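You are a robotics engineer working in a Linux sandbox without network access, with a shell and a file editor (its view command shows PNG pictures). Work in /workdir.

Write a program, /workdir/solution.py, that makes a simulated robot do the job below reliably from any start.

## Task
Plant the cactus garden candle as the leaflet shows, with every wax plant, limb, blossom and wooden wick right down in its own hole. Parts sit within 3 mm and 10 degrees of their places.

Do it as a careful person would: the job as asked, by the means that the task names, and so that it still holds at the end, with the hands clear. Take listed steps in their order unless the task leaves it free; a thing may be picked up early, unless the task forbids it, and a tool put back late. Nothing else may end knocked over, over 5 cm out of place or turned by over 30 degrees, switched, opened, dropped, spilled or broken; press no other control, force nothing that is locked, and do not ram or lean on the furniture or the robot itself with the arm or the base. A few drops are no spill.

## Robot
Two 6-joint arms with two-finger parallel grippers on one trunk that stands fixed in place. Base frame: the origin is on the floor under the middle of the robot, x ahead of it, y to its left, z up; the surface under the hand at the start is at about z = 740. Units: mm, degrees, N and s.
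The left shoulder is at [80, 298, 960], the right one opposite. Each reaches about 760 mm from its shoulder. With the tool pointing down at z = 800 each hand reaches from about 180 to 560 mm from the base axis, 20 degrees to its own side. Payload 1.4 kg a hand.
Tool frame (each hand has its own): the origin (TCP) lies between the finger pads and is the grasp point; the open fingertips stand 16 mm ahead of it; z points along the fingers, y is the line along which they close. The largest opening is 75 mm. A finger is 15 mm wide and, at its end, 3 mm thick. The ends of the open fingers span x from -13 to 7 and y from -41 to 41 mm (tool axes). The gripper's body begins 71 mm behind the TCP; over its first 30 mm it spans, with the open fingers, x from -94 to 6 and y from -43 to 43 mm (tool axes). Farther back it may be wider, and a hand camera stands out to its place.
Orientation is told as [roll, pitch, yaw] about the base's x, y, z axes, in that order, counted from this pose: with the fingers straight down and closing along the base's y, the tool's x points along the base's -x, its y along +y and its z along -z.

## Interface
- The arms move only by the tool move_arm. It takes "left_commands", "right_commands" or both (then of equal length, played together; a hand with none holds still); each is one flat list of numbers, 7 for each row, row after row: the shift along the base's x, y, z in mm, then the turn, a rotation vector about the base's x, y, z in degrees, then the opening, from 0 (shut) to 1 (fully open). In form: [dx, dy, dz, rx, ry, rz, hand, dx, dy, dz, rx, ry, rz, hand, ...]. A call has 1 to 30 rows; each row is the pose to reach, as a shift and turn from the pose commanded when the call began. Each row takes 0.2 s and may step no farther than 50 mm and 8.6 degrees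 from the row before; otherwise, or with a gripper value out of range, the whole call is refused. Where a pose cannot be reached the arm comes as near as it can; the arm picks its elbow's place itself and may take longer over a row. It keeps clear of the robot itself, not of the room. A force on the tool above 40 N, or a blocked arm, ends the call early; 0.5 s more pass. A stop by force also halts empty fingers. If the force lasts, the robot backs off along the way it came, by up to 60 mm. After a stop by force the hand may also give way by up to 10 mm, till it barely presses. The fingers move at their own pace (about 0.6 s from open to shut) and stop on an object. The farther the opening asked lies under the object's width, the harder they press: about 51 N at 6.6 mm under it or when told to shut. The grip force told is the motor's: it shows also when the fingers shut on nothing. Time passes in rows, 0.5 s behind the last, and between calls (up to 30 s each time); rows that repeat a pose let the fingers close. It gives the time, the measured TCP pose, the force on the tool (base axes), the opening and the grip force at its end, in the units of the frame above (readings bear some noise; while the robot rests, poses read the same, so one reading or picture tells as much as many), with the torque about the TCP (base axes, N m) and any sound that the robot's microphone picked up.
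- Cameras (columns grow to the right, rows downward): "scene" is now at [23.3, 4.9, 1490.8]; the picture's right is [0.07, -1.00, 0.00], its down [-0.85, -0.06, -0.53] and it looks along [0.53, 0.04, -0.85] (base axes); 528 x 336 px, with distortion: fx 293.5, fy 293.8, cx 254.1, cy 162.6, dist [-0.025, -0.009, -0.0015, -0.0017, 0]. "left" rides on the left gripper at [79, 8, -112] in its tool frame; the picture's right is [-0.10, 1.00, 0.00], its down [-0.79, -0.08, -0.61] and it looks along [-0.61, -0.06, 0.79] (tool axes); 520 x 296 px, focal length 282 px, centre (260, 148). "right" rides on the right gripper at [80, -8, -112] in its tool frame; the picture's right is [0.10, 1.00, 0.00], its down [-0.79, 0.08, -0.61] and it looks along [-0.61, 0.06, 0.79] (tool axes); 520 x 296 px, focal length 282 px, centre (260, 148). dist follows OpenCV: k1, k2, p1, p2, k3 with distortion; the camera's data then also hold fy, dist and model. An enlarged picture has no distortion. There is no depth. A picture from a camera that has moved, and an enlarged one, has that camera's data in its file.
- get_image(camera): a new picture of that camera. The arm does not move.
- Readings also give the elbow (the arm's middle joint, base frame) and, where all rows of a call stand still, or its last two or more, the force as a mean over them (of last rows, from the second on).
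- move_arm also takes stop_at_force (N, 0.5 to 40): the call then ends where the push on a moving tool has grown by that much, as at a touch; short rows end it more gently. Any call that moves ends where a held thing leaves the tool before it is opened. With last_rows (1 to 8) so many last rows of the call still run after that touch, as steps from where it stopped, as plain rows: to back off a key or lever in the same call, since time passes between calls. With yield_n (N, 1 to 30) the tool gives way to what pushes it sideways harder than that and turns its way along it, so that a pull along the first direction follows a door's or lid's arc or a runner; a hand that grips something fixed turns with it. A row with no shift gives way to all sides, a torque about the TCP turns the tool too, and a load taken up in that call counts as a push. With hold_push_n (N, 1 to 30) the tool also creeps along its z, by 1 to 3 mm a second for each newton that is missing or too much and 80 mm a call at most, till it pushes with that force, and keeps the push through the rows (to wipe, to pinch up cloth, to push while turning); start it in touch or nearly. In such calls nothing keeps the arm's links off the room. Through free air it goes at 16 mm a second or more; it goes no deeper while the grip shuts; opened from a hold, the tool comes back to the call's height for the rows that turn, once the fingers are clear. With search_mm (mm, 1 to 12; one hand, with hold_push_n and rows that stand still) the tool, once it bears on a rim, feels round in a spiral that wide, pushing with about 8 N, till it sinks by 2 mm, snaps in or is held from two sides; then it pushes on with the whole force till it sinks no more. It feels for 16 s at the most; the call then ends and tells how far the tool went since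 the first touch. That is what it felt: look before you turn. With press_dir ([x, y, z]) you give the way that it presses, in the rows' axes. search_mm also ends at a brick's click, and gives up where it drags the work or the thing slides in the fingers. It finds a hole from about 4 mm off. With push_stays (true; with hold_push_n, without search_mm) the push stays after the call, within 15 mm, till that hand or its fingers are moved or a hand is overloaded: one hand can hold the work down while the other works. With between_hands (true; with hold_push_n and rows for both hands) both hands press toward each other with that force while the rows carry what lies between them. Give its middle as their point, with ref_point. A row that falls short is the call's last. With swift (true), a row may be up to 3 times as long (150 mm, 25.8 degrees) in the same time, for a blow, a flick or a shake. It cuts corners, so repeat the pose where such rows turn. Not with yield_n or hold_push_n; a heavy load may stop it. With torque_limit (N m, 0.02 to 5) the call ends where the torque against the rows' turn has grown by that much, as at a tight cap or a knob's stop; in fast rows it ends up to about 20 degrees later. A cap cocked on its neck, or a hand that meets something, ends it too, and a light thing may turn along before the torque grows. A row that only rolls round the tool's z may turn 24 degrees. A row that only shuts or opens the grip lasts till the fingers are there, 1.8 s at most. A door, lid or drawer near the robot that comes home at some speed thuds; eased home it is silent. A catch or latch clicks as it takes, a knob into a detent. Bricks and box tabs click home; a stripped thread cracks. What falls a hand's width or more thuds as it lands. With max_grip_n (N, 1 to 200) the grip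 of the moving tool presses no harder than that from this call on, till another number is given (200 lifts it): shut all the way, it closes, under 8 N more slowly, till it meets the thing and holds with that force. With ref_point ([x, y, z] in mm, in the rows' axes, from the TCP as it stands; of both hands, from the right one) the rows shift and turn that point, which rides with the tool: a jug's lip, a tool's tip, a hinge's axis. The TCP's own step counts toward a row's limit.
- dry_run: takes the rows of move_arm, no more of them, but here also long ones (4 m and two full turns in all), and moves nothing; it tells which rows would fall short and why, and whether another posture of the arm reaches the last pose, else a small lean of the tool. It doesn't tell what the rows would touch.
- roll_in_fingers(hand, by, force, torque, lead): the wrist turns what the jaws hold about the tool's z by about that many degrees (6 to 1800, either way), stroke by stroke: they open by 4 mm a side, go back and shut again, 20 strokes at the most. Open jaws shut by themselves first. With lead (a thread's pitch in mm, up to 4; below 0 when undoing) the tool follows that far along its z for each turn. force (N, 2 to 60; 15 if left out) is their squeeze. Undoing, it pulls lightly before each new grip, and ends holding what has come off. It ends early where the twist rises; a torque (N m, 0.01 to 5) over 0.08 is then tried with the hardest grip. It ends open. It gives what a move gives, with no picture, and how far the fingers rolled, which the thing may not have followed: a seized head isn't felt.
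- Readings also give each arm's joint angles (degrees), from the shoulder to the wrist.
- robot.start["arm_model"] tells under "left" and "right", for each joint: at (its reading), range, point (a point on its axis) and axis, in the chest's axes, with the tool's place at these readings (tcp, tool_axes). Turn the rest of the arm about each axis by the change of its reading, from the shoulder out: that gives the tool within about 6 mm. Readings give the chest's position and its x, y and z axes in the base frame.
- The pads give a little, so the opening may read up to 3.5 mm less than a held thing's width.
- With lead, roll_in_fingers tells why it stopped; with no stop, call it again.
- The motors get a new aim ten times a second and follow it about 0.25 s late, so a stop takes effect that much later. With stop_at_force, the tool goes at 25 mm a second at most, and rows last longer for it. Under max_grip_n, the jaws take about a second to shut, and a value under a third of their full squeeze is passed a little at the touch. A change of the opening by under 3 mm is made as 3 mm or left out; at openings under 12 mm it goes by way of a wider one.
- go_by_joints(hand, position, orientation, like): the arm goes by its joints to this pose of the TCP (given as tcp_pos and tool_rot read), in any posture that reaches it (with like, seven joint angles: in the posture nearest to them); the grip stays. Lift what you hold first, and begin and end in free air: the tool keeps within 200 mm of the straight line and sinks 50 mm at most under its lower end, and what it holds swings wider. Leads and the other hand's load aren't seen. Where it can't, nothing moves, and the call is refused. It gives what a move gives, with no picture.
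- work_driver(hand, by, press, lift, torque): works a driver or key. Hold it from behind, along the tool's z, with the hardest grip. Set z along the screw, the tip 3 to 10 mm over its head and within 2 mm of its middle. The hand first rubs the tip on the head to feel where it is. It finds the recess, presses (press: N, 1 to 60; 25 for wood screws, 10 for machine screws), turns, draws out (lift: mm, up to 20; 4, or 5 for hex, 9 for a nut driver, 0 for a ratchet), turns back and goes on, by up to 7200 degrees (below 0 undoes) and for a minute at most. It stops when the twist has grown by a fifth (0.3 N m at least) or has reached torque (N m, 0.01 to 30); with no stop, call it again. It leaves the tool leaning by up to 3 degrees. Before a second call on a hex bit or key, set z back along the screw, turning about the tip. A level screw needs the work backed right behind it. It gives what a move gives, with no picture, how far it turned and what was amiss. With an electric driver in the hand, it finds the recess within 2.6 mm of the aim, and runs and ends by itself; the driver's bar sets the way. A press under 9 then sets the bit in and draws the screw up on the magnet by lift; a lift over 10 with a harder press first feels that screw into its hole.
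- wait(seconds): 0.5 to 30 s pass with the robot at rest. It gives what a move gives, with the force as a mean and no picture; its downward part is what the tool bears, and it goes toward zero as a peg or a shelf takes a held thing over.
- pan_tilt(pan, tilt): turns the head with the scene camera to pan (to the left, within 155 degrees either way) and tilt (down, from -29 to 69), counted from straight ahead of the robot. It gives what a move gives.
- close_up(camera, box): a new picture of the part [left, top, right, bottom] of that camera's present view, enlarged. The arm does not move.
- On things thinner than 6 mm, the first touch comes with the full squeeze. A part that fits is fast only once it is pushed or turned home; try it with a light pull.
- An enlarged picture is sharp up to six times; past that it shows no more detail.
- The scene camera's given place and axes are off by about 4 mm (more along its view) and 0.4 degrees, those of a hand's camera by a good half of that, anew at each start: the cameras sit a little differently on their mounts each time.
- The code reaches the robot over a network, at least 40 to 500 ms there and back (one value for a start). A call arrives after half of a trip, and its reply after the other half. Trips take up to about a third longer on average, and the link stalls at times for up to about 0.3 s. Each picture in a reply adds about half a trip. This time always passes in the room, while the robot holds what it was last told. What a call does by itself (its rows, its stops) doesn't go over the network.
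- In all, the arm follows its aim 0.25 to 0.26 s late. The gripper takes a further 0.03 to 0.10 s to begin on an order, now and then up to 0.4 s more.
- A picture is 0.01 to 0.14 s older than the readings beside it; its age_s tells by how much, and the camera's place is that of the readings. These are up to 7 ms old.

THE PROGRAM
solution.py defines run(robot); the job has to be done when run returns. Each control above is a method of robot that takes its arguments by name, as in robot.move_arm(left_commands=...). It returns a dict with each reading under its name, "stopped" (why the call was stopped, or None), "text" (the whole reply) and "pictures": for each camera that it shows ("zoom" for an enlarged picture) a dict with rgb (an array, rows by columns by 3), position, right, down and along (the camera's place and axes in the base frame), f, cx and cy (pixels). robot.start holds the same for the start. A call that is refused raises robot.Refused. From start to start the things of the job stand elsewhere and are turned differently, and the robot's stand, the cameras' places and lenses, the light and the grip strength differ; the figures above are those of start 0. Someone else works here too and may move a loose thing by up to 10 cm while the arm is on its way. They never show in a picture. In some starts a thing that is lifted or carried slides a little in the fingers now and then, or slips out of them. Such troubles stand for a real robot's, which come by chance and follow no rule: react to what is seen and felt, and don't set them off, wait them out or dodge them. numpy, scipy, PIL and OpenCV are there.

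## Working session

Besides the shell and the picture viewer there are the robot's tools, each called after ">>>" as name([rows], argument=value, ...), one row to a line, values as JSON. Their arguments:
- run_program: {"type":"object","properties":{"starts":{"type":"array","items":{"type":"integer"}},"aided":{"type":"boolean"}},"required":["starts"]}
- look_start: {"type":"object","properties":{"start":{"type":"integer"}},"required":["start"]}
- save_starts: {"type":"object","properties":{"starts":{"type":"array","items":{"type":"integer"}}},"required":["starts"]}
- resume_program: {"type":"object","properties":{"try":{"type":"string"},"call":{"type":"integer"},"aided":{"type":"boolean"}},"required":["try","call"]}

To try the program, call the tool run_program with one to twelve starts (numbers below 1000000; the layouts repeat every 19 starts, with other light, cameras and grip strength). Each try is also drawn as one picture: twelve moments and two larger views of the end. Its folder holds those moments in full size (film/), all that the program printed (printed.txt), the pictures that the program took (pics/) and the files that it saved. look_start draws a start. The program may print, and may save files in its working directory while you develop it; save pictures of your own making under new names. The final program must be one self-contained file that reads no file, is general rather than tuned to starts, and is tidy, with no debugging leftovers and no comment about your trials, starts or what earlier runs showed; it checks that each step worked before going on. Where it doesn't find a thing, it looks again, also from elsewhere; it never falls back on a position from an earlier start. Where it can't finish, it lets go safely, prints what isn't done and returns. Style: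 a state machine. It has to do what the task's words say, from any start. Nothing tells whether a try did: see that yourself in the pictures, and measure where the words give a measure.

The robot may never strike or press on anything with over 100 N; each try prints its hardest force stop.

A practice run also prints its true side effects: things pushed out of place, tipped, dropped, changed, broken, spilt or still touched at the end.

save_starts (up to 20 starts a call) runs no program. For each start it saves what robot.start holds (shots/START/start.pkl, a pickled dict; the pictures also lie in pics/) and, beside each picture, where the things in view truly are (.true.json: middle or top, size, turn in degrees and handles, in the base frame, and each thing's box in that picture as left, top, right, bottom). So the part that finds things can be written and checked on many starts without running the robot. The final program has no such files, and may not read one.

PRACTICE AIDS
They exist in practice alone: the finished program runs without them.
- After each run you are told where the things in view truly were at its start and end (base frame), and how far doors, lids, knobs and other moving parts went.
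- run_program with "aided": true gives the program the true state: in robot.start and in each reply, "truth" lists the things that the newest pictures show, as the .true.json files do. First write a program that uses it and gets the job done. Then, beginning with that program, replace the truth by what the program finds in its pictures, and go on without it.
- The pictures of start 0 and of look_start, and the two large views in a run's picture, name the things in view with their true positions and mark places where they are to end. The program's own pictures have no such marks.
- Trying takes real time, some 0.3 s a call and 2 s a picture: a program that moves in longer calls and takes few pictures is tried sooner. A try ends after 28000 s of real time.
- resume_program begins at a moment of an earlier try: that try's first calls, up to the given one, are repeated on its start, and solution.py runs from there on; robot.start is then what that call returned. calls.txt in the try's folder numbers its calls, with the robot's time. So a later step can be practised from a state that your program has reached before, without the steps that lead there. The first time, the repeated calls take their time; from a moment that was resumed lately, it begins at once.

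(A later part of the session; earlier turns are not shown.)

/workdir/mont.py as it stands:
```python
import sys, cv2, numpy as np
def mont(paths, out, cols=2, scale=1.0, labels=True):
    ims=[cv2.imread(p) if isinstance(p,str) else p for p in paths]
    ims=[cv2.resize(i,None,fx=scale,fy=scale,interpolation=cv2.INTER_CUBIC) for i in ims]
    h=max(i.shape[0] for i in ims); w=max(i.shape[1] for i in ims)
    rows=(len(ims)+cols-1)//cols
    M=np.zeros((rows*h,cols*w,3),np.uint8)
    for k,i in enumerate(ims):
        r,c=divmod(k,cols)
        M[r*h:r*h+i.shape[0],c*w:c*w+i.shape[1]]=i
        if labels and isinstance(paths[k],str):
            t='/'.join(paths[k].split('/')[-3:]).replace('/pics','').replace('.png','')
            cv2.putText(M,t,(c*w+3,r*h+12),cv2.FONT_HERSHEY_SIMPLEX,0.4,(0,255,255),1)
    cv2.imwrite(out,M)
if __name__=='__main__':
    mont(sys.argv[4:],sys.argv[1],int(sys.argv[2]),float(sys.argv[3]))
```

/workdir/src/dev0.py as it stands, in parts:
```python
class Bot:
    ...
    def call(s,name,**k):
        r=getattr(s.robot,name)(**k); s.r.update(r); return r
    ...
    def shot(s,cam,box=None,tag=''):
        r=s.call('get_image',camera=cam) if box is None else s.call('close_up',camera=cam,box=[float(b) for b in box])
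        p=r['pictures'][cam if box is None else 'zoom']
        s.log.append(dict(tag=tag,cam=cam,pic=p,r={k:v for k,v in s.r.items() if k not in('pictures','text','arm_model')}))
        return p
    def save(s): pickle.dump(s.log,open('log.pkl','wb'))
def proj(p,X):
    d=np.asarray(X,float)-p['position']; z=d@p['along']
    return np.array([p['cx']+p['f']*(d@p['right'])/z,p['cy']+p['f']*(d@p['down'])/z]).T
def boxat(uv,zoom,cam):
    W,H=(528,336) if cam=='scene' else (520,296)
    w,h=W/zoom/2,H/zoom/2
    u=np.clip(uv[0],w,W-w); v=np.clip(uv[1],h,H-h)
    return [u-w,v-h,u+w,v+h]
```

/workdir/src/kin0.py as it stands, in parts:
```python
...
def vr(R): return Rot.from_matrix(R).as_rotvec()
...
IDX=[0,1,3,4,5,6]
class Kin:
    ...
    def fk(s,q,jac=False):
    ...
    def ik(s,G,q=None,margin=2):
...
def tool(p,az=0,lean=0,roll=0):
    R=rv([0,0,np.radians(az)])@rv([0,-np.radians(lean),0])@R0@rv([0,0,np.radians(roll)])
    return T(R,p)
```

```bash
cd /workdir; cat >> src/dev0.py <<'EOF'
def joints(b,h): return np.array(b.r[h+'_joint angles'])[IDX]
def gojoint(b,h,q,hold=1,zmin=None):
    K=b.K[h]; q0=joints(b,h); q=np.array(q,float)
    n=2
    while True:
        Ts=[K.fk(q0+(q-q0)*t) for t in np.linspace(0,1,n+1)]
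        if all(np.linalg.norm(A[:3,3]-B[:3,3])<45 and np.linalg.norm(vr(A[:3,:3]@B[:3,:3].T))<np.radians(8) for A,B in zip(Ts,Ts[1:])): break
        n+=1
    if zmin: 
        if min(min(A[2,3],(A@[79,0,-112,1])[2]) for A in Ts)<zmin: return None
    Ts+= [Ts[-1]]*hold
    for i in range(0,len(Ts)-1,30):
        A0=Ts[i]; rows=[]
        for A in Ts[i+1:i+31]: rows+=[*(A[:3,3]-A0[:3,3]),*np.degrees(vr(A[:3,:3]@A0[:3,:3].T)),b.grip[h]]
        r=b.call('move_arm',**{h+'_commands':[float(x) for x in rows]})
        if r['stopped']: print('stopped',r['stopped'])
    return r
PARK=[-32,-40,130,85,90,0]
EOF
cat > tmp/e.py <<'EOF'
def run(robot):
    b=Bot(robot)
    tr={}
    def add(r):
        for t in r['truth']: tr[(t['name'],tuple(t['centre']))]=t
    add(robot.start)
    b.call('pan_tilt',pan=0,tilt=52)
    gojoint(b,'left',PARK); gojoint(b,'right',PARK)
    p=b.shot('scene',tag='wide'); add(b.r)
    for i in range(3):
        for j in range(2):
            b.shot('scene',boxat([264+(i-1)*150,130+j*95],3,'scene'),tag='tile'); add(b.r)
    done=set()
    sp=min([t['centre'] for t in tr.values() if t['name']=='small cactus pad'],key=lambda c:c[1])
    C=np.array([sp[0]+55,sp[1]-195,780])
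    b.shot('scene',boxat(proj(p,C),4.5,'scene'),tag='trough'); add(b.r)
    for k in range(2):
        for key,t in list(tr.items()):
            if key in done or 'trough' in t['name']: continue
            done.add(key)
            b.shot('scene',boxat(proj(p,t['centre']),6,'scene'),tag=t); add(b.r)
    rng=np.random.default_rng(int(abs(b.r['t']*1000+C[0]+C[1])))
    for h in ('left','right'):
        K=b.K[h]; n=0
        for it in range(3000):
            az=rng.uniform(-80,80); lean=rng.uniform(-25,40); d=rng.uniform(230,330); roll=rng.uniform(-30,30)
            G=tool([0,0,0],az,lean,roll)
            G[:3,3]=C-G[:3,:3]@(np.array([79,0,-112])+d*np.array([-.61,0,.79]))
            if min(G[2,3],(G@[79,0,-112,1])[2])<890 or G[0,3]>C[0]+30 or abs(G[1,3])>330 or G[0,3]<270: continue
            q,e=K.ik(G,[0,30,90,30,90,0],margin=8)
            if e>0.1 or q[2]<25 or q[0]>70: continue
            if gojoint(b,h,q,zmin=880) is None: continue
            b.shot(h,tag='cal'); add(b.r)
            n+=1
            if n>=14: break
        gojoint(b,h,PARK)
    b.log.append(dict(tag='truth',truth=list(tr.values()),C=C,model=robot.start['arm_model']))
    b.save()
    print(len(tr),[t for t in tr.values() if 'trough' in t['name']])
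EOF
cat src/kin0.py src/dev0.py tmp/e.py > solution.py
```

```text
(no output)
```

>>> run_program(starts=[0,1,2,3,4,5,6,7,8,9], aided=true)

```text
start 0: the program ran to its end; ended at 68 s after 78 calls; force stops 0; side effects: none; picture: runs/008_start0/film.png
truly, at the start (base frame, mm): large barrel cactus middle [566.0, 277.0, 772.0], turned -113.0 degrees; tall cactus trunk middle [442.0, 317.0, 762.0], turned -179.0 degrees; large cactus pad middle [603.0, -120.0, 785.0], turned 0.0 degrees; cactus arm middle [373.0, -10.0, 769.0], turned -68.0 degrees; cactus arm middle [571.0, -229.0, 769.0], turned 14.0 degrees; small cactus pad middle [508.0, 275.0, 774.0], turned -90.0 degrees; small cactus pad middle [508.0, 350.0, 774.0], turned -90.0 degrees; pink blossom middle [471.0, 361.0, 760.0], turned 155.0 degrees; yellow blossom middle [483.0, -136.0, 760.0], turned 163.0 degrees; orange blossom middle [542.0, -162.0, 760.0], turned 151.0 degrees; purple rosette middle [360.0, -275.0, 763.0], turned 54.0 degrees; green rosette middle [419.0, 242.0, 762.0], turned 21.0 degrees; red rosette middle [336.0, 189.0, 754.0], turned 136.0 degrees; blue rosette middle [388.0, 403.0, 762.0], turned -4.0 degrees; white rosette middle [356.0, 80.0, 762.0], turned 33.0 degrees; wooden wick middle [413.0, -195.0, 769.0], turned -90.0 degrees
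truly, at the end (base frame, mm): large barrel cactus middle [566.0, 277.0, 772.0], turned -113.0 degrees; tall cactus trunk middle [442.0, 317.0, 762.0], turned -179.0 degrees; small barrel cactus middle [621.0, 489.0, 758.0], turned 138.0 degrees; large cactus pad middle [603.0, -120.0, 785.0], turned 0.0 degrees; cactus arm middle [373.0, -10.0, 769.0], turned -68.0 degrees; cactus arm middle [571.0, -229.0, 769.0], turned 14.0 degrees; small cactus pad middle [508.0, 275.0, 774.0], turned -90.0 degrees; small cactus pad middle [508.0, 350.0, 774.0], turned -90.0 degrees; pink blossom middle [471.0, 361.0, 760.0], turned 155.0 degrees; yellow blossom middle [483.0, -136.0, 760.0], turned 163.0 degrees; orange blossom middle [542.0, -162.0, 760.0], turned 151.0 degrees; purple rosette middle [360.0, -275.0, 763.0], turned 54.0 degrees; green rosette middle [419.0, 242.0, 762.0], turned 21.0 degrees; red rosette middle [336.0, 189.0, 754.0], turned 136.0 degrees; blue rosette middle [388.0, 403.0, 762.0], turned -4.0 degrees; white rosette middle [356.0, 80.0, 762.0], turned 33.0 degrees
17 []

start 1: the program ran to its end; ended at 49 s after 59 calls; force stops 0; side effects: none; picture: runs/008_start1/film.png
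truly, at the start (base frame, mm): large barrel cactus middle [619.0, 114.0, 772.0], turned 89.0 degrees; tall cactus trunk middle [621.0, 225.0, 764.0], turned 0.0 degrees; small barrel cactus middle [590.0, 402.0, 759.0], turned 138.0 degrees; cactus arm middle [397.0, -313.0, 769.0], turned -81.0 degrees; cactus arm middle [603.0, -378.0, 769.0], turned -171.0 degrees; small cactus pad middle [558.0, 125.0, 774.0], turned -90.0 degrees; small cactus pad middle [558.0, 200.0, 774.0], turned -90.0 degrees; pink blossom middle [508.0, 231.0, 760.0], turned -109.0 degrees; orange blossom middle [519.0, -350.0, 760.0], turned 123.0 degrees; purple rosette middle [476.0, -218.0, 763.0], turned -139.0 degrees; green rosette middle [469.0, -71.0, 762.0], turned -157.0 degrees; red rosette middle [470.0, 315.0, 763.0], turned -23.0 degrees; blue rosette middle [458.0, 88.0, 762.0], turned -88.0 degrees; white rosette middle [493.0, 33.0, 762.0], turned -71.0 degrees; wooden wick middle [463.0, -345.0, 769.0], turned -90.0 degrees; wooden wick middle [463.0, -420.0, 769.0], turned -90.0 degrees
truly, at the end (base frame, mm): large barrel cactus middle [619.0, 114.0, 772.0], turned 89.0 degrees; tall cactus trunk middle [621.0, 225.0, 764.0], turned 0.0 degrees; small barrel cactus middle [590.0, 402.0, 759.0], turned 138.0 degrees; large cactus pad middle [653.0, -270.0, 785.0], turned 0.0 degrees; cactus arm middle [397.0, -313.0, 769.0], turned -81.0 degrees; cactus arm middle [603.0, -378.0, 769.0], turned -171.0 degrees; small cactus pad middle [558.0, 125.0, 774.0], turned -90.0 degrees; small cactus pad middle [558.0, 200.0, 774.0], turned -90.0 degrees; pink blossom middle [508.0, 231.0, 760.0], turned -109.0 degrees; yellow blossom middle [558.0, -270.0, 765.0],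 turned -90.0 degrees; orange blossom middle [519.0, -350.0, 760.0], turned 123.0 degrees; purple rosette middle [476.0, -218.0, 763.0], turned -139.0 degrees; green rosette middle [469.0, -71.0, 762.0], turned -157.0 degrees; red rosette middle [470.0, 315.0, 763.0], turned -23.0 degrees; blue rosette middle [458.0, 88.0, 762.0], turned -88.0 degrees; white rosette middle [493.0, 33.0, 762.0], turned -71.0 degrees
18 []

start 2: the program ran to its end; ended at 98 s after 86 calls; force stops 0; side effects: none; picture: runs/008_start2/film.png
truly, at the start (base frame, mm): large barrel cactus middle [553.0, 280.0, 777.0], turned -90.0 degrees; tall cactus trunk middle [553.0, 355.0, 802.0], turned 0.0 degrees; small barrel cactus middle [566.0, 470.0, 767.0], turned -132.0 degrees; large cactus pad middle [553.0, -120.0, 785.0], turned 0.0 degrees; cactus arm middle [604.0, -150.0, 769.0], turned 155.0 degrees; cactus arm middle [419.0, -113.0, 769.0], turned 134.0 degrees; small cactus pad middle [458.0, 275.0, 774.0], turned -90.0 degrees; small cactus pad middle [458.0, 350.0, 774.0], turned -90.0 degrees; pink blossom middle [413.0, 401.0, 760.0], turned -36.0 degrees; yellow blossom middle [415.0, -170.0, 760.0], turned 177.0 degrees; purple rosette middle [396.0, -53.0, 763.0], turned 121.0 degrees; green rosette middle [355.0, 379.0, 760.0], turned 18.0 degrees; red rosette middle [313.0, 475.0, 763.0], turned -75.0 degrees; blue rosette middle [301.0, 287.0, 762.0], turned 26.0 degrees; white rosette middle [289.0, -59.0, 753.0], turned 54.0 degrees; wooden wick middle [363.0, -195.0, 769.0], turned -90.0 degrees
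truly, at the end (base frame, mm): large barrel cactus middle [553.0, 280.0, 777.0], turned -90.0 degrees; tall cactus trunk middle [553.0, 355.0, 802.0], turned 0.0 degrees; small barrel cactus middle [566.0, 470.0, 767.0], turned -132.0 degrees; large cactus pad middle [553.0, -120.0, 785.0], turned 0.0 degrees; cactus arm middle [604.0, -150.0, 769.0], turned 155.0 degrees; cactus arm middle [419.0, -113.0, 769.0], turned 134.0 degrees; small cactus pad middle [458.0, 275.0, 774.0], turned -90.0 degrees; small cactus pad middle [458.0, 350.0, 774.0], turned -90.0 degrees; pink blossom middle [413.0, 401.0, 760.0], turned -36.0 degrees; yellow blossom middle [415.0, -170.0, 760.0], turned 177.0 degrees; orange blossom middle [508.0, -192.0, 760.0], turned 46.0 degrees; purple rosette middle [396.0, -53.0, 763.0], turned 121.0 degrees; green rosette middle [355.0, 379.0, 760.0], turned 18.0 degrees; red rosette middle [313.0, 475.0, 763.0], turned -75.0 degrees; blue rosette middle [301.0, 287.0, 762.0], turned 26.0 degrees; white rosette middle [289.0, -59.0, 753.0], turned 54.0 degrees
17 []

start 3: the program ran to its end; ended at 101 s after 86 calls; force stops 0; side effects: none; picture: runs/008_start3/film.png
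truly, at the start (base frame, mm): large barrel cactus middle [760.0, 214.0, 763.0], turned 134.0 degrees; tall cactus trunk middle [560.0, 291.0, 763.0], turned 51.0 degrees; small barrel cactus middle [798.0, 313.0, 756.0], turned -163.0 degrees; large cactus pad middle [653.0, -220.0, 785.0], turned 0.0 degrees; cactus arm middle [500.0, -359.0, 769.0], turned -113.0 degrees; cactus arm middle [490.0, -150.0, 769.0], turned 168.0 degrees; small cactus pad middle [558.0, 175.0, 774.0], turned -90.0 degrees; small cactus pad middle [558.0, 250.0, 774.0], turned -90.0 degrees; pink blossom middle [525.0, 249.0, 760.0], turned -128.0 degrees; yellow blossom middle [601.0, -209.0, 760.0], turned -59.0 degrees; purple rosette middle [415.0, -199.0, 763.0], turned 35.0 degrees; green rosette middle [702.0, 388.0, 753.0], turned 60.0 degrees; red rosette middle [394.0, 170.0, 763.0], turned -71.0 degrees; blue rosette middle [555.0, 376.0, 762.0], turned 178.0 degrees; white rosette middle [396.0, 38.0, 762.0], turned 111.0 degrees; wooden wick middle [463.0, -295.0, 769.0], turned -90.0 degrees
truly, at the end (base frame, mm): large barrel cactus middle [760.0, 214.0, 763.0], turned 134.0 degrees; tall cactus trunk middle [560.0, 291.0, 763.0], turned 51.0 degrees; small barrel cactus middle [798.0, 313.0, 756.0], turned -163.0 degrees; large cactus pad middle [653.0, -220.0, 785.0], turned 0.0 degrees; cactus arm middle [500.0, -359.0, 769.0], turned -113.0 degrees; cactus arm middle [490.0, -150.0, 769.0], turned 168.0 degrees; small cactus pad middle [558.0, 175.0, 774.0], turned -90.0 degrees; small cactus pad middle [558.0, 250.0, 774.0], turned -90.0 degrees; pink blossom middle [525.0, 249.0, 760.0], turned -128.0 degrees; yellow blossom middle [601.0, -209.0, 760.0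], turned -59.0 degrees; orange blossom middle [612.0, -277.0, 760.0], turned 66.0 degrees; purple rosette middle [415.0, -199.0, 763.0], turned 35.0 degrees; green rosette middle [702.0, 388.0, 753.0], turned 60.0 degrees; red rosette middle [394.0, 170.0, 763.0], turned -71.0 degrees; blue rosette middle [555.0, 376.0, 762.0], turned 178.0 degrees; white rosette middle [396.0, 38.0, 762.0], turned 111.0 degrees
17 []

start 4: the program ran to its end; ended at 103 s after 85 calls; force stops 0; side effects: none; picture: runs/008_start4/film.png
truly, at the start (base frame, mm): large barrel cactus middle [553.0, 130.0, 777.0], turned -90.0 degrees; tall cactus trunk middle [518.0, 215.0, 764.0], turned 147.0 degrees; small barrel cactus middle [516.0, 338.0, 758.0], turned -34.0 degrees; large cactus pad middle [553.0, -270.0, 785.0], turned 0.0 degrees; cactus arm middle [600.0, -455.0, 769.0], turned -128.0 degrees; cactus arm middle [400.0, -415.0, 769.0], turned 53.0 degrees; small cactus pad middle [458.0, 125.0, 774.0], turned -90.0 degrees; small cactus pad middle [458.0, 200.0, 774.0], turned -90.0 degrees; pink blossom middle [434.0, 274.0, 760.0], turned 167.0 degrees; yellow blossom middle [486.0, -292.0, 760.0], turned 16.0 degrees; orange blossom middle [421.0, -363.0, 760.0], turned -57.0 degrees; purple rosette middle [363.0, -136.0, 763.0], turned -170.0 degrees; green rosette middle [323.0, 55.0, 762.0], turned -62.0 degrees; red rosette middle [606.0, 268.0, 763.0], turned -10.0 degrees; blue rosette middle [306.0, 161.0, 762.0], turned 180.0 degrees; white rosette middle [618.0, -314.0, 753.0], turned -156.0 degrees
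truly, at the end (base frame, mm): large barrel cactus middle [553.0, 130.0, 777.0], turned -90.0 degrees; tall cactus trunk middle [518.0, 215.0, 764.0], turned 147.0 degrees; small barrel cactus middle [516.0, 338.0, 758.0], turned -34.0 degrees; large cactus pad middle [553.0, -270.0, 785.0], turned 0.0 degrees; cactus arm middle [600.0, -455.0, 769.0], turned -128.0 degrees; cactus arm middle [400.0, -415.0, 769.0], turned 53.0 degrees; small cactus pad middle [458.0, 125.0, 774.0], turned -90.0 degrees; small cactus pad middle [458.0, 200.0, 774.0], turned -90.0 degrees; pink blossom middle [434.0, 274.0, 760.0], turned 167.0 degrees; yellow blossom middle [486.0, -292.0, 760.0], turned 16.0 degrees; orange blossom middle [421.0, -363.0, 760.0], turned -57.0 degrees; purple rosette middle [363.0, -136.0, 763.0], turned -170.0 degrees; green rosette middle [323.0, 55.0, 762.0], turned -62.0 degrees; red rosette middle [606.0, 268.0, 763.0], turned -10.0 degrees; blue rosette middle [306.0, 161.0, 762.0], turned 180.0 degrees; white rosette middle [618.0, -314.0, 753.0], turned -156.0 degrees
16 []

start 5: the program ran to its end; ended at 86 s after 63 calls; force stops 0; side effects: none; picture: runs/008_start5/film.png
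truly, at the start (base frame, mm): large barrel cactus middle [603.0, 280.0, 777.0], turned -90.0 degrees; tall cactus trunk middle [603.0, 355.0, 802.0], turned 0.0 degrees; small barrel cactus middle [697.0, 529.0, 758.0], turned 91.0 degrees; large cactus pad middle [603.0, -120.0, 785.0], turned 0.0 degrees; cactus arm middle [518.0, -219.0, 769.0], turned 130.0 degrees; cactus arm middle [660.0, -158.0, 769.0], turned 102.0 degrees; small cactus pad middle [508.0, 275.0, 774.0], turned -90.0 degrees; small cactus pad middle [508.0, 350.0, 774.0], turned -90.0 degrees; pink blossom middle [540.0, 388.0, 760.0], turned -13.0 degrees; yellow blossom middle [439.0, -78.0, 760.0], turned -12.0 degrees; orange blossom middle [515.0, -167.0, 760.0], turned 11.0 degrees; purple rosette middle [547.0, -284.0, 763.0], turned 151.0 degrees; green rosette middle [411.0, 95.0, 762.0], turned -33.0 degrees; red rosette middle [521.0, 484.0, 754.0], turned 134.0 degrees; blue rosette middle [417.0, 318.0, 762.0], turned 18.0 degrees; white rosette middle [383.0, -151.0, 762.0], turned -122.0 degrees
truly, at the end (base frame, mm): large barrel cactus middle [603.0, 280.0, 777.0], turned -90.0 degrees; tall cactus trunk middle [603.0, 355.0, 802.0], turned 0.0 degrees; small barrel cactus middle [697.0, 529.0, 758.0], turned 91.0 degrees; large cactus pad middle [603.0, -120.0, 785.0], turned 0.0 degrees; cactus arm middle [518.0, -219.0, 769.0], turned 130.0 degrees; cactus arm middle [660.0, -158.0, 769.0], turned 102.0 degrees; small cactus pad middle [508.0, 275.0, 774.0], turned -90.0 degrees; small cactus pad middle [508.0, 350.0, 774.0], turned -90.0 degrees; yellow blossom middle [439.0, -78.0, 760.0], turned -12.0 degrees; orange blossom middle [515.0, -167.0, 760.0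], turned 11.0 degrees; purple rosette middle [547.0, -284.0, 763.0], turned 151.0 degrees; green rosette middle [411.0, 95.0, 762.0], turned -33.0 degrees; red rosette middle [521.0, 484.0, 754.0], turned 134.0 degrees; blue rosette middle [417.0, 318.0, 762.0], turned 18.0 degrees; white rosette middle [383.0, -151.0, 762.0], turned -122.0 degrees; wooden wick middle [413.0, -195.0, 769.0], turned -90.0 degrees
17 []

start 6: the program ran to its end; ended at 62 s after 57 calls; force stops 0; side effects: none; picture: runs/008_start6/film.png
truly, at the start (base frame, mm): large barrel cactus middle [653.0, 280.0, 777.0], turned -90.0 degrees; tall cactus trunk middle [436.0, 389.0, 765.0], turned -61.0 degrees; small barrel cactus middle [588.0, 411.0, 767.0], turned 107.0 degrees; large cactus pad middle [653.0, -120.0, 785.0], turned 0.0 degrees; cactus arm middle [484.0, -163.0, 769.0], turned -142.0 degrees; cactus arm middle [436.0, -100.0, 769.0], turned -159.0 degrees; small cactus pad middle [558.0, 275.0, 774.0], turned -90.0 degrees; small cactus pad middle [558.0, 350.0, 774.0], turned -90.0 degrees; pink blossom middle [509.0, 457.0, 760.0], turned 21.0 degrees; yellow blossom middle [495.0, -34.0, 760.0], turned -38.0 degrees; orange blossom middle [504.0, -212.0, 760.0], turned -66.0 degrees; purple rosette middle [703.0, -298.0, 763.0], turned 67.0 degrees; green rosette middle [394.0, 199.0, 762.0], turned 27.0 degrees; red rosette middle [486.0, 220.0, 763.0], turned -141.0 degrees; blue rosette middle [484.0, 457.0, 760.0], turned -173.0 degrees; white rosette middle [398.0, -259.0, 762.0], turned -142.0 degrees
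truly, at the end (base frame, mm): large barrel cactus middle [653.0, 280.0, 777.0], turned -90.0 degrees; tall cactus trunk middle [436.0, 389.0, 765.0], turned -61.0 degrees; small barrel cactus middle [588.0, 411.0, 767.0], turned 107.0 degrees; large cactus pad middle [653.0, -120.0, 785.0], turned 0.0 degrees; cactus arm middle [484.0, -163.0, 769.0], turned -142.0 degrees; cactus arm middle [436.0, -100.0, 769.0], turned -159.0 degrees; small cactus pad middle [558.0, 275.0, 774.0], turned -90.0 degrees; small cactus pad middle [558.0, 350.0, 774.0], turned -90.0 degrees; pink blossom middle [509.0, 457.0, 760.0], turned 21.0 degrees; yellow blossom middle [495.0, -34.0, 760.0], turned -38.0 degrees; orange blossom middle [504.0, -212.0, 760.0], turned -66.0 degrees; purple rosette middle [703.0, -298.0, 763.0], turned 67.0 degrees; green rosette middle [394.0, 199.0, 762.0], turned 27.0 degrees; red rosette middle [486.0, 220.0, 763.0], turned -141.0 degrees; blue rosette middle [484.0, 457.0, 760.0], turned -173.0 degrees; white rosette middle [398.0, -259.0, 762.0], turned -142.0 degrees
16 []

start 7: the program ran to its end; ended at 65 s after 85 calls; force stops 0; side effects: none; picture: runs/008_start7/film.png
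truly, at the start (base frame, mm): large barrel cactus middle [553.0, 230.0, 777.0], turned -89.0 degrees; tall cactus trunk middle [520.0, 237.0, 792.0], turned -90.0 degrees; small barrel cactus middle [527.0, 424.0, 767.0], turned -114.0 degrees; large cactus pad middle [553.0, -170.0, 785.0], turned 0.0 degrees; cactus arm middle [421.0, -367.0, 769.0], turned 3.0 degrees; cactus arm middle [267.0, -271.0, 748.0], turned 90.0 degrees; small cactus pad middle [458.0, 225.0, 774.0], turned -90.0 degrees; small cactus pad middle [458.0, 300.0, 774.0], turned -90.0 degrees; pink blossom middle [417.0, 291.0, 760.0], turned -42.0 degrees; yellow blossom middle [417.0, -111.0, 760.0], turned -110.0 degrees; orange blossom middle [503.0, -214.0, 760.0], turned -92.0 degrees; purple rosette middle [631.0, -264.0, 751.0], turned -123.0 degrees; green rosette middle [377.0, -67.0, 762.0], turned -3.0 degrees; red rosette middle [367.0, 152.0, 763.0], turned 109.0 degrees; blue rosette middle [328.0, 299.0, 762.0], turned 78.0 degrees; white rosette middle [551.0, -351.0, 762.0], turned 163.0 degrees
truly, at the end (base frame, mm): large barrel cactus middle [553.0, 230.0, 777.0], turned -89.0 degrees; tall cactus trunk middle [520.0, 237.0, 792.0], turned -90.0 degrees; small barrel cactus middle [527.0, 424.0, 767.0], turned -114.0 degrees; large cactus pad middle [553.0, -170.0, 785.0], turned 0.0 degrees; cactus arm middle [421.0, -367.0, 769.0], turned 3.0 degrees; cactus arm middle [267.0, -271.0, 748.0], turned 90.0 degrees; small cactus pad middle [458.0, 225.0, 774.0], turned -90.0 degrees; small cactus pad middle [458.0, 300.0, 774.0], turned -90.0 degrees; pink blossom middle [417.0, 291.0, 760.0], turned -42.0 degrees; yellow blossom middle [417.0, -111.0, 760.0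], turned -110.0 degrees; orange blossom middle [503.0, -214.0, 760.0], turned -92.0 degrees; purple rosette middle [631.0, -264.0, 751.0], turned -123.0 degrees; green rosette middle [377.0, -67.0, 762.0], turned -3.0 degrees; red rosette middle [367.0, 152.0, 763.0], turned 109.0 degrees; blue rosette middle [328.0, 299.0, 762.0], turned 78.0 degrees; white rosette middle [551.0, -351.0, 762.0], turned 163.0 degrees
16 []

start 8: the program ran to its end; ended at 95 s after 85 calls; force stops 0; side effects: none; picture: runs/008_start8/film.png
truly, at the start (base frame, mm): large barrel cactus middle [693.0, 172.0, 763.0], turned 164.0 degrees; tall cactus trunk middle [363.0, 71.0, 762.0], turned 35.0 degrees; small barrel cactus middle [564.0, 207.0, 767.0], turned 12.0 degrees; large cactus pad middle [603.0, -220.0, 785.0], turned 0.0 degrees; cactus arm middle [593.0, -256.0, 769.0], turned 38.0 degrees; cactus arm middle [437.0, -416.0, 769.0], turned 116.0 degrees; small cactus pad middle [508.0, 175.0, 774.0], turned -90.0 degrees; small cactus pad middle [508.0, 250.0, 774.0], turned -90.0 degrees; pink blossom middle [473.0, 345.0, 760.0], turned 103.0 degrees; yellow blossom middle [450.0, -234.0, 760.0], turned -122.0 degrees; orange blossom middle [452.0, -286.0, 760.0], turned 171.0 degrees; purple rosette middle [649.0, -369.0, 763.0], turned -153.0 degrees; green rosette middle [634.0, 233.0, 760.0], turned -106.0 degrees; red rosette middle [443.0, 203.0, 763.0], turned 77.0 degrees; blue rosette middle [357.0, 236.0, 762.0], turned 30.0 degrees; white rosette middle [485.0, -413.0, 762.0], turned 11.0 degrees
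truly, at the end (base frame, mm): large barrel cactus middle [693.0, 172.0, 763.0], turned 164.0 degrees; tall cactus trunk middle [363.0, 71.0, 762.0], turned 35.0 degrees; small barrel cactus middle [564.0, 207.0, 767.0], turned 12.0 degrees; large cactus pad middle [603.0, -220.0, 785.0], turned 0.0 degrees; cactus arm middle [593.0, -256.0, 769.0], turned 38.0 degrees; cactus arm middle [437.0, -416.0, 769.0], turned 116.0 degrees; small cactus pad middle [508.0, 175.0, 774.0], turned -90.0 degrees; small cactus pad middle [508.0, 250.0, 774.0], turned -90.0 degrees; yellow blossom middle [450.0, -234.0, 760.0], turned -122.0 degrees; orange blossom middle [452.0, -286.0, 760.0], turned 171.0 degrees; purple rosette middle [649.0, -369.0, 763.0], turned -153.0 degrees; green rosette middle [634.0, 233.0, 760.0], turned -106.0 degrees; red rosette middle [443.0, 203.0, 763.0], turned 77.0 degrees; blue rosette middle [357.0, 236.0, 762.0], turned 30.0 degrees; white rosette middle [485.0, -413.0, 762.0], turned 11.0 degrees; wooden wick middle [413.0, -295.0, 769.0], turned -90.0 degrees
17 []

start 9: the program ran to its end; ended at 114 s after 85 calls; force stops 0; side effects: none; picture: runs/008_start9/film.png
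truly, at the start (base frame, mm): large barrel cactus middle [553.0, 180.0, 777.0], turned -90.0 degrees; tall cactus trunk middle [471.0, 376.0, 762.0], turned -56.0 degrees; small barrel cactus middle [589.0, 263.0, 767.0], turned 167.0 degrees; large cactus pad middle [553.0, -220.0, 785.0], turned 0.0 degrees; cactus arm middle [557.0, -250.0, 769.0], turned 167.0 degrees; cactus arm middle [338.0, -392.0, 769.0], turned -11.0 degrees; small cactus pad middle [458.0, 175.0, 774.0], turned -90.0 degrees; small cactus pad middle [458.0, 250.0, 774.0], turned -90.0 degrees; pink blossom middle [411.0, 339.0, 760.0], turned -137.0 degrees; yellow blossom middle [498.0, -195.0, 760.0], turned 97.0 degrees; orange blossom middle [505.0, -289.0, 760.0], turned -120.0 degrees; purple rosette middle [404.0, -264.0, 763.0], turned -72.0 degrees; green rosette middle [301.0, 10.0, 762.0], turned 122.0 degrees; red rosette middle [315.0, 148.0, 763.0], turned -92.0 degrees; blue rosette middle [339.0, 64.0, 762.0], turned -47.0 degrees; white rosette middle [401.0, -208.0, 762.0], turned -94.0 degrees
truly, at the end (base frame, mm): large barrel cactus middle [553.0, 180.0, 777.0], turned -90.0 degrees; tall cactus trunk middle [471.0, 376.0, 762.0], turned -56.0 degrees; small barrel cactus middle [589.0, 263.0, 767.0], turned 167.0 degrees; large cactus pad middle [553.0, -220.0, 785.0], turned 0.0 degrees; cactus arm middle [557.0, -250.0, 769.0], turned 167.0 degrees; cactus arm middle [338.0, -392.0, 769.0], turned -11.0 degrees; small cactus pad middle [458.0, 175.0, 774.0], turned -90.0 degrees; small cactus pad middle [458.0, 250.0, 774.0], turned -90.0 degrees; pink blossom middle [411.0, 339.0, 760.0], turned -137.0 degrees; yellow blossom middle [498.0, -195.0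, 760.0], turned 97.0 degrees; orange blossom middle [505.0, -289.0, 760.0], turned -120.0 degrees; purple rosette middle [404.0, -264.0, 763.0], turned -72.0 degrees; green rosette middle [301.0, 10.0, 762.0], turned 122.0 degrees; red rosette middle [315.0, 148.0, 763.0], turned -92.0 degrees; blue rosette middle [339.0, 64.0, 762.0], turned -47.0 degrees; white rosette middle [401.0, -208.0, 762.0], turned -94.0 degrees
16 []
```

```bash
cd /workdir; ls -ld --time-style=full-iso runs/008*/log.pkl; df -h . | tail -1
```

```text
-rw-r--r-- 1 agent agent 24513576 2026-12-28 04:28:25.038565612 +0000 runs/008_start0/log.pkl
-rw-r--r-- 1 agent agent 20393600 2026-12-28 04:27:44.126564117 +0000 runs/008_start1/log.pkl
-rw-r--r-- 1 agent agent 26375188 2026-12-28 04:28:19.186565398 +0000 runs/008_start2/log.pkl
-rw-r--r-- 1 agent agent 26373903 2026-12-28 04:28:34.042565941 +0000 runs/008_start3/log.pkl
-rw-r--r-- 1 agent agent 25841222 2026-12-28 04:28:07.114564957 +0000 runs/008_start4/log.pkl
-rw-r--r-- 1 agent agent 20722017 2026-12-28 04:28:21.562565485 +0000 runs/008_start5/log.pkl
-rw-r--r-- 1 agent agent 19325796 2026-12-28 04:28:07.230564961 +0000 runs/008_start6/log.pkl
-rw-r--r-- 1 agent agent 25840899 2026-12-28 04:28:12.530565155 +0000 runs/008_start7/log.pkl
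-rw-r--r-- 1 agent agent 25840870 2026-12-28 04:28:08.374565003 +0000 runs/008_start8/log.pkl
-rw-r--r-- 1 agent agent 25840070 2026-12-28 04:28:12.438565151 +0000 runs/008_start9/log.pkl
/dev/vda        252G  1.9G   80G   3% /
```

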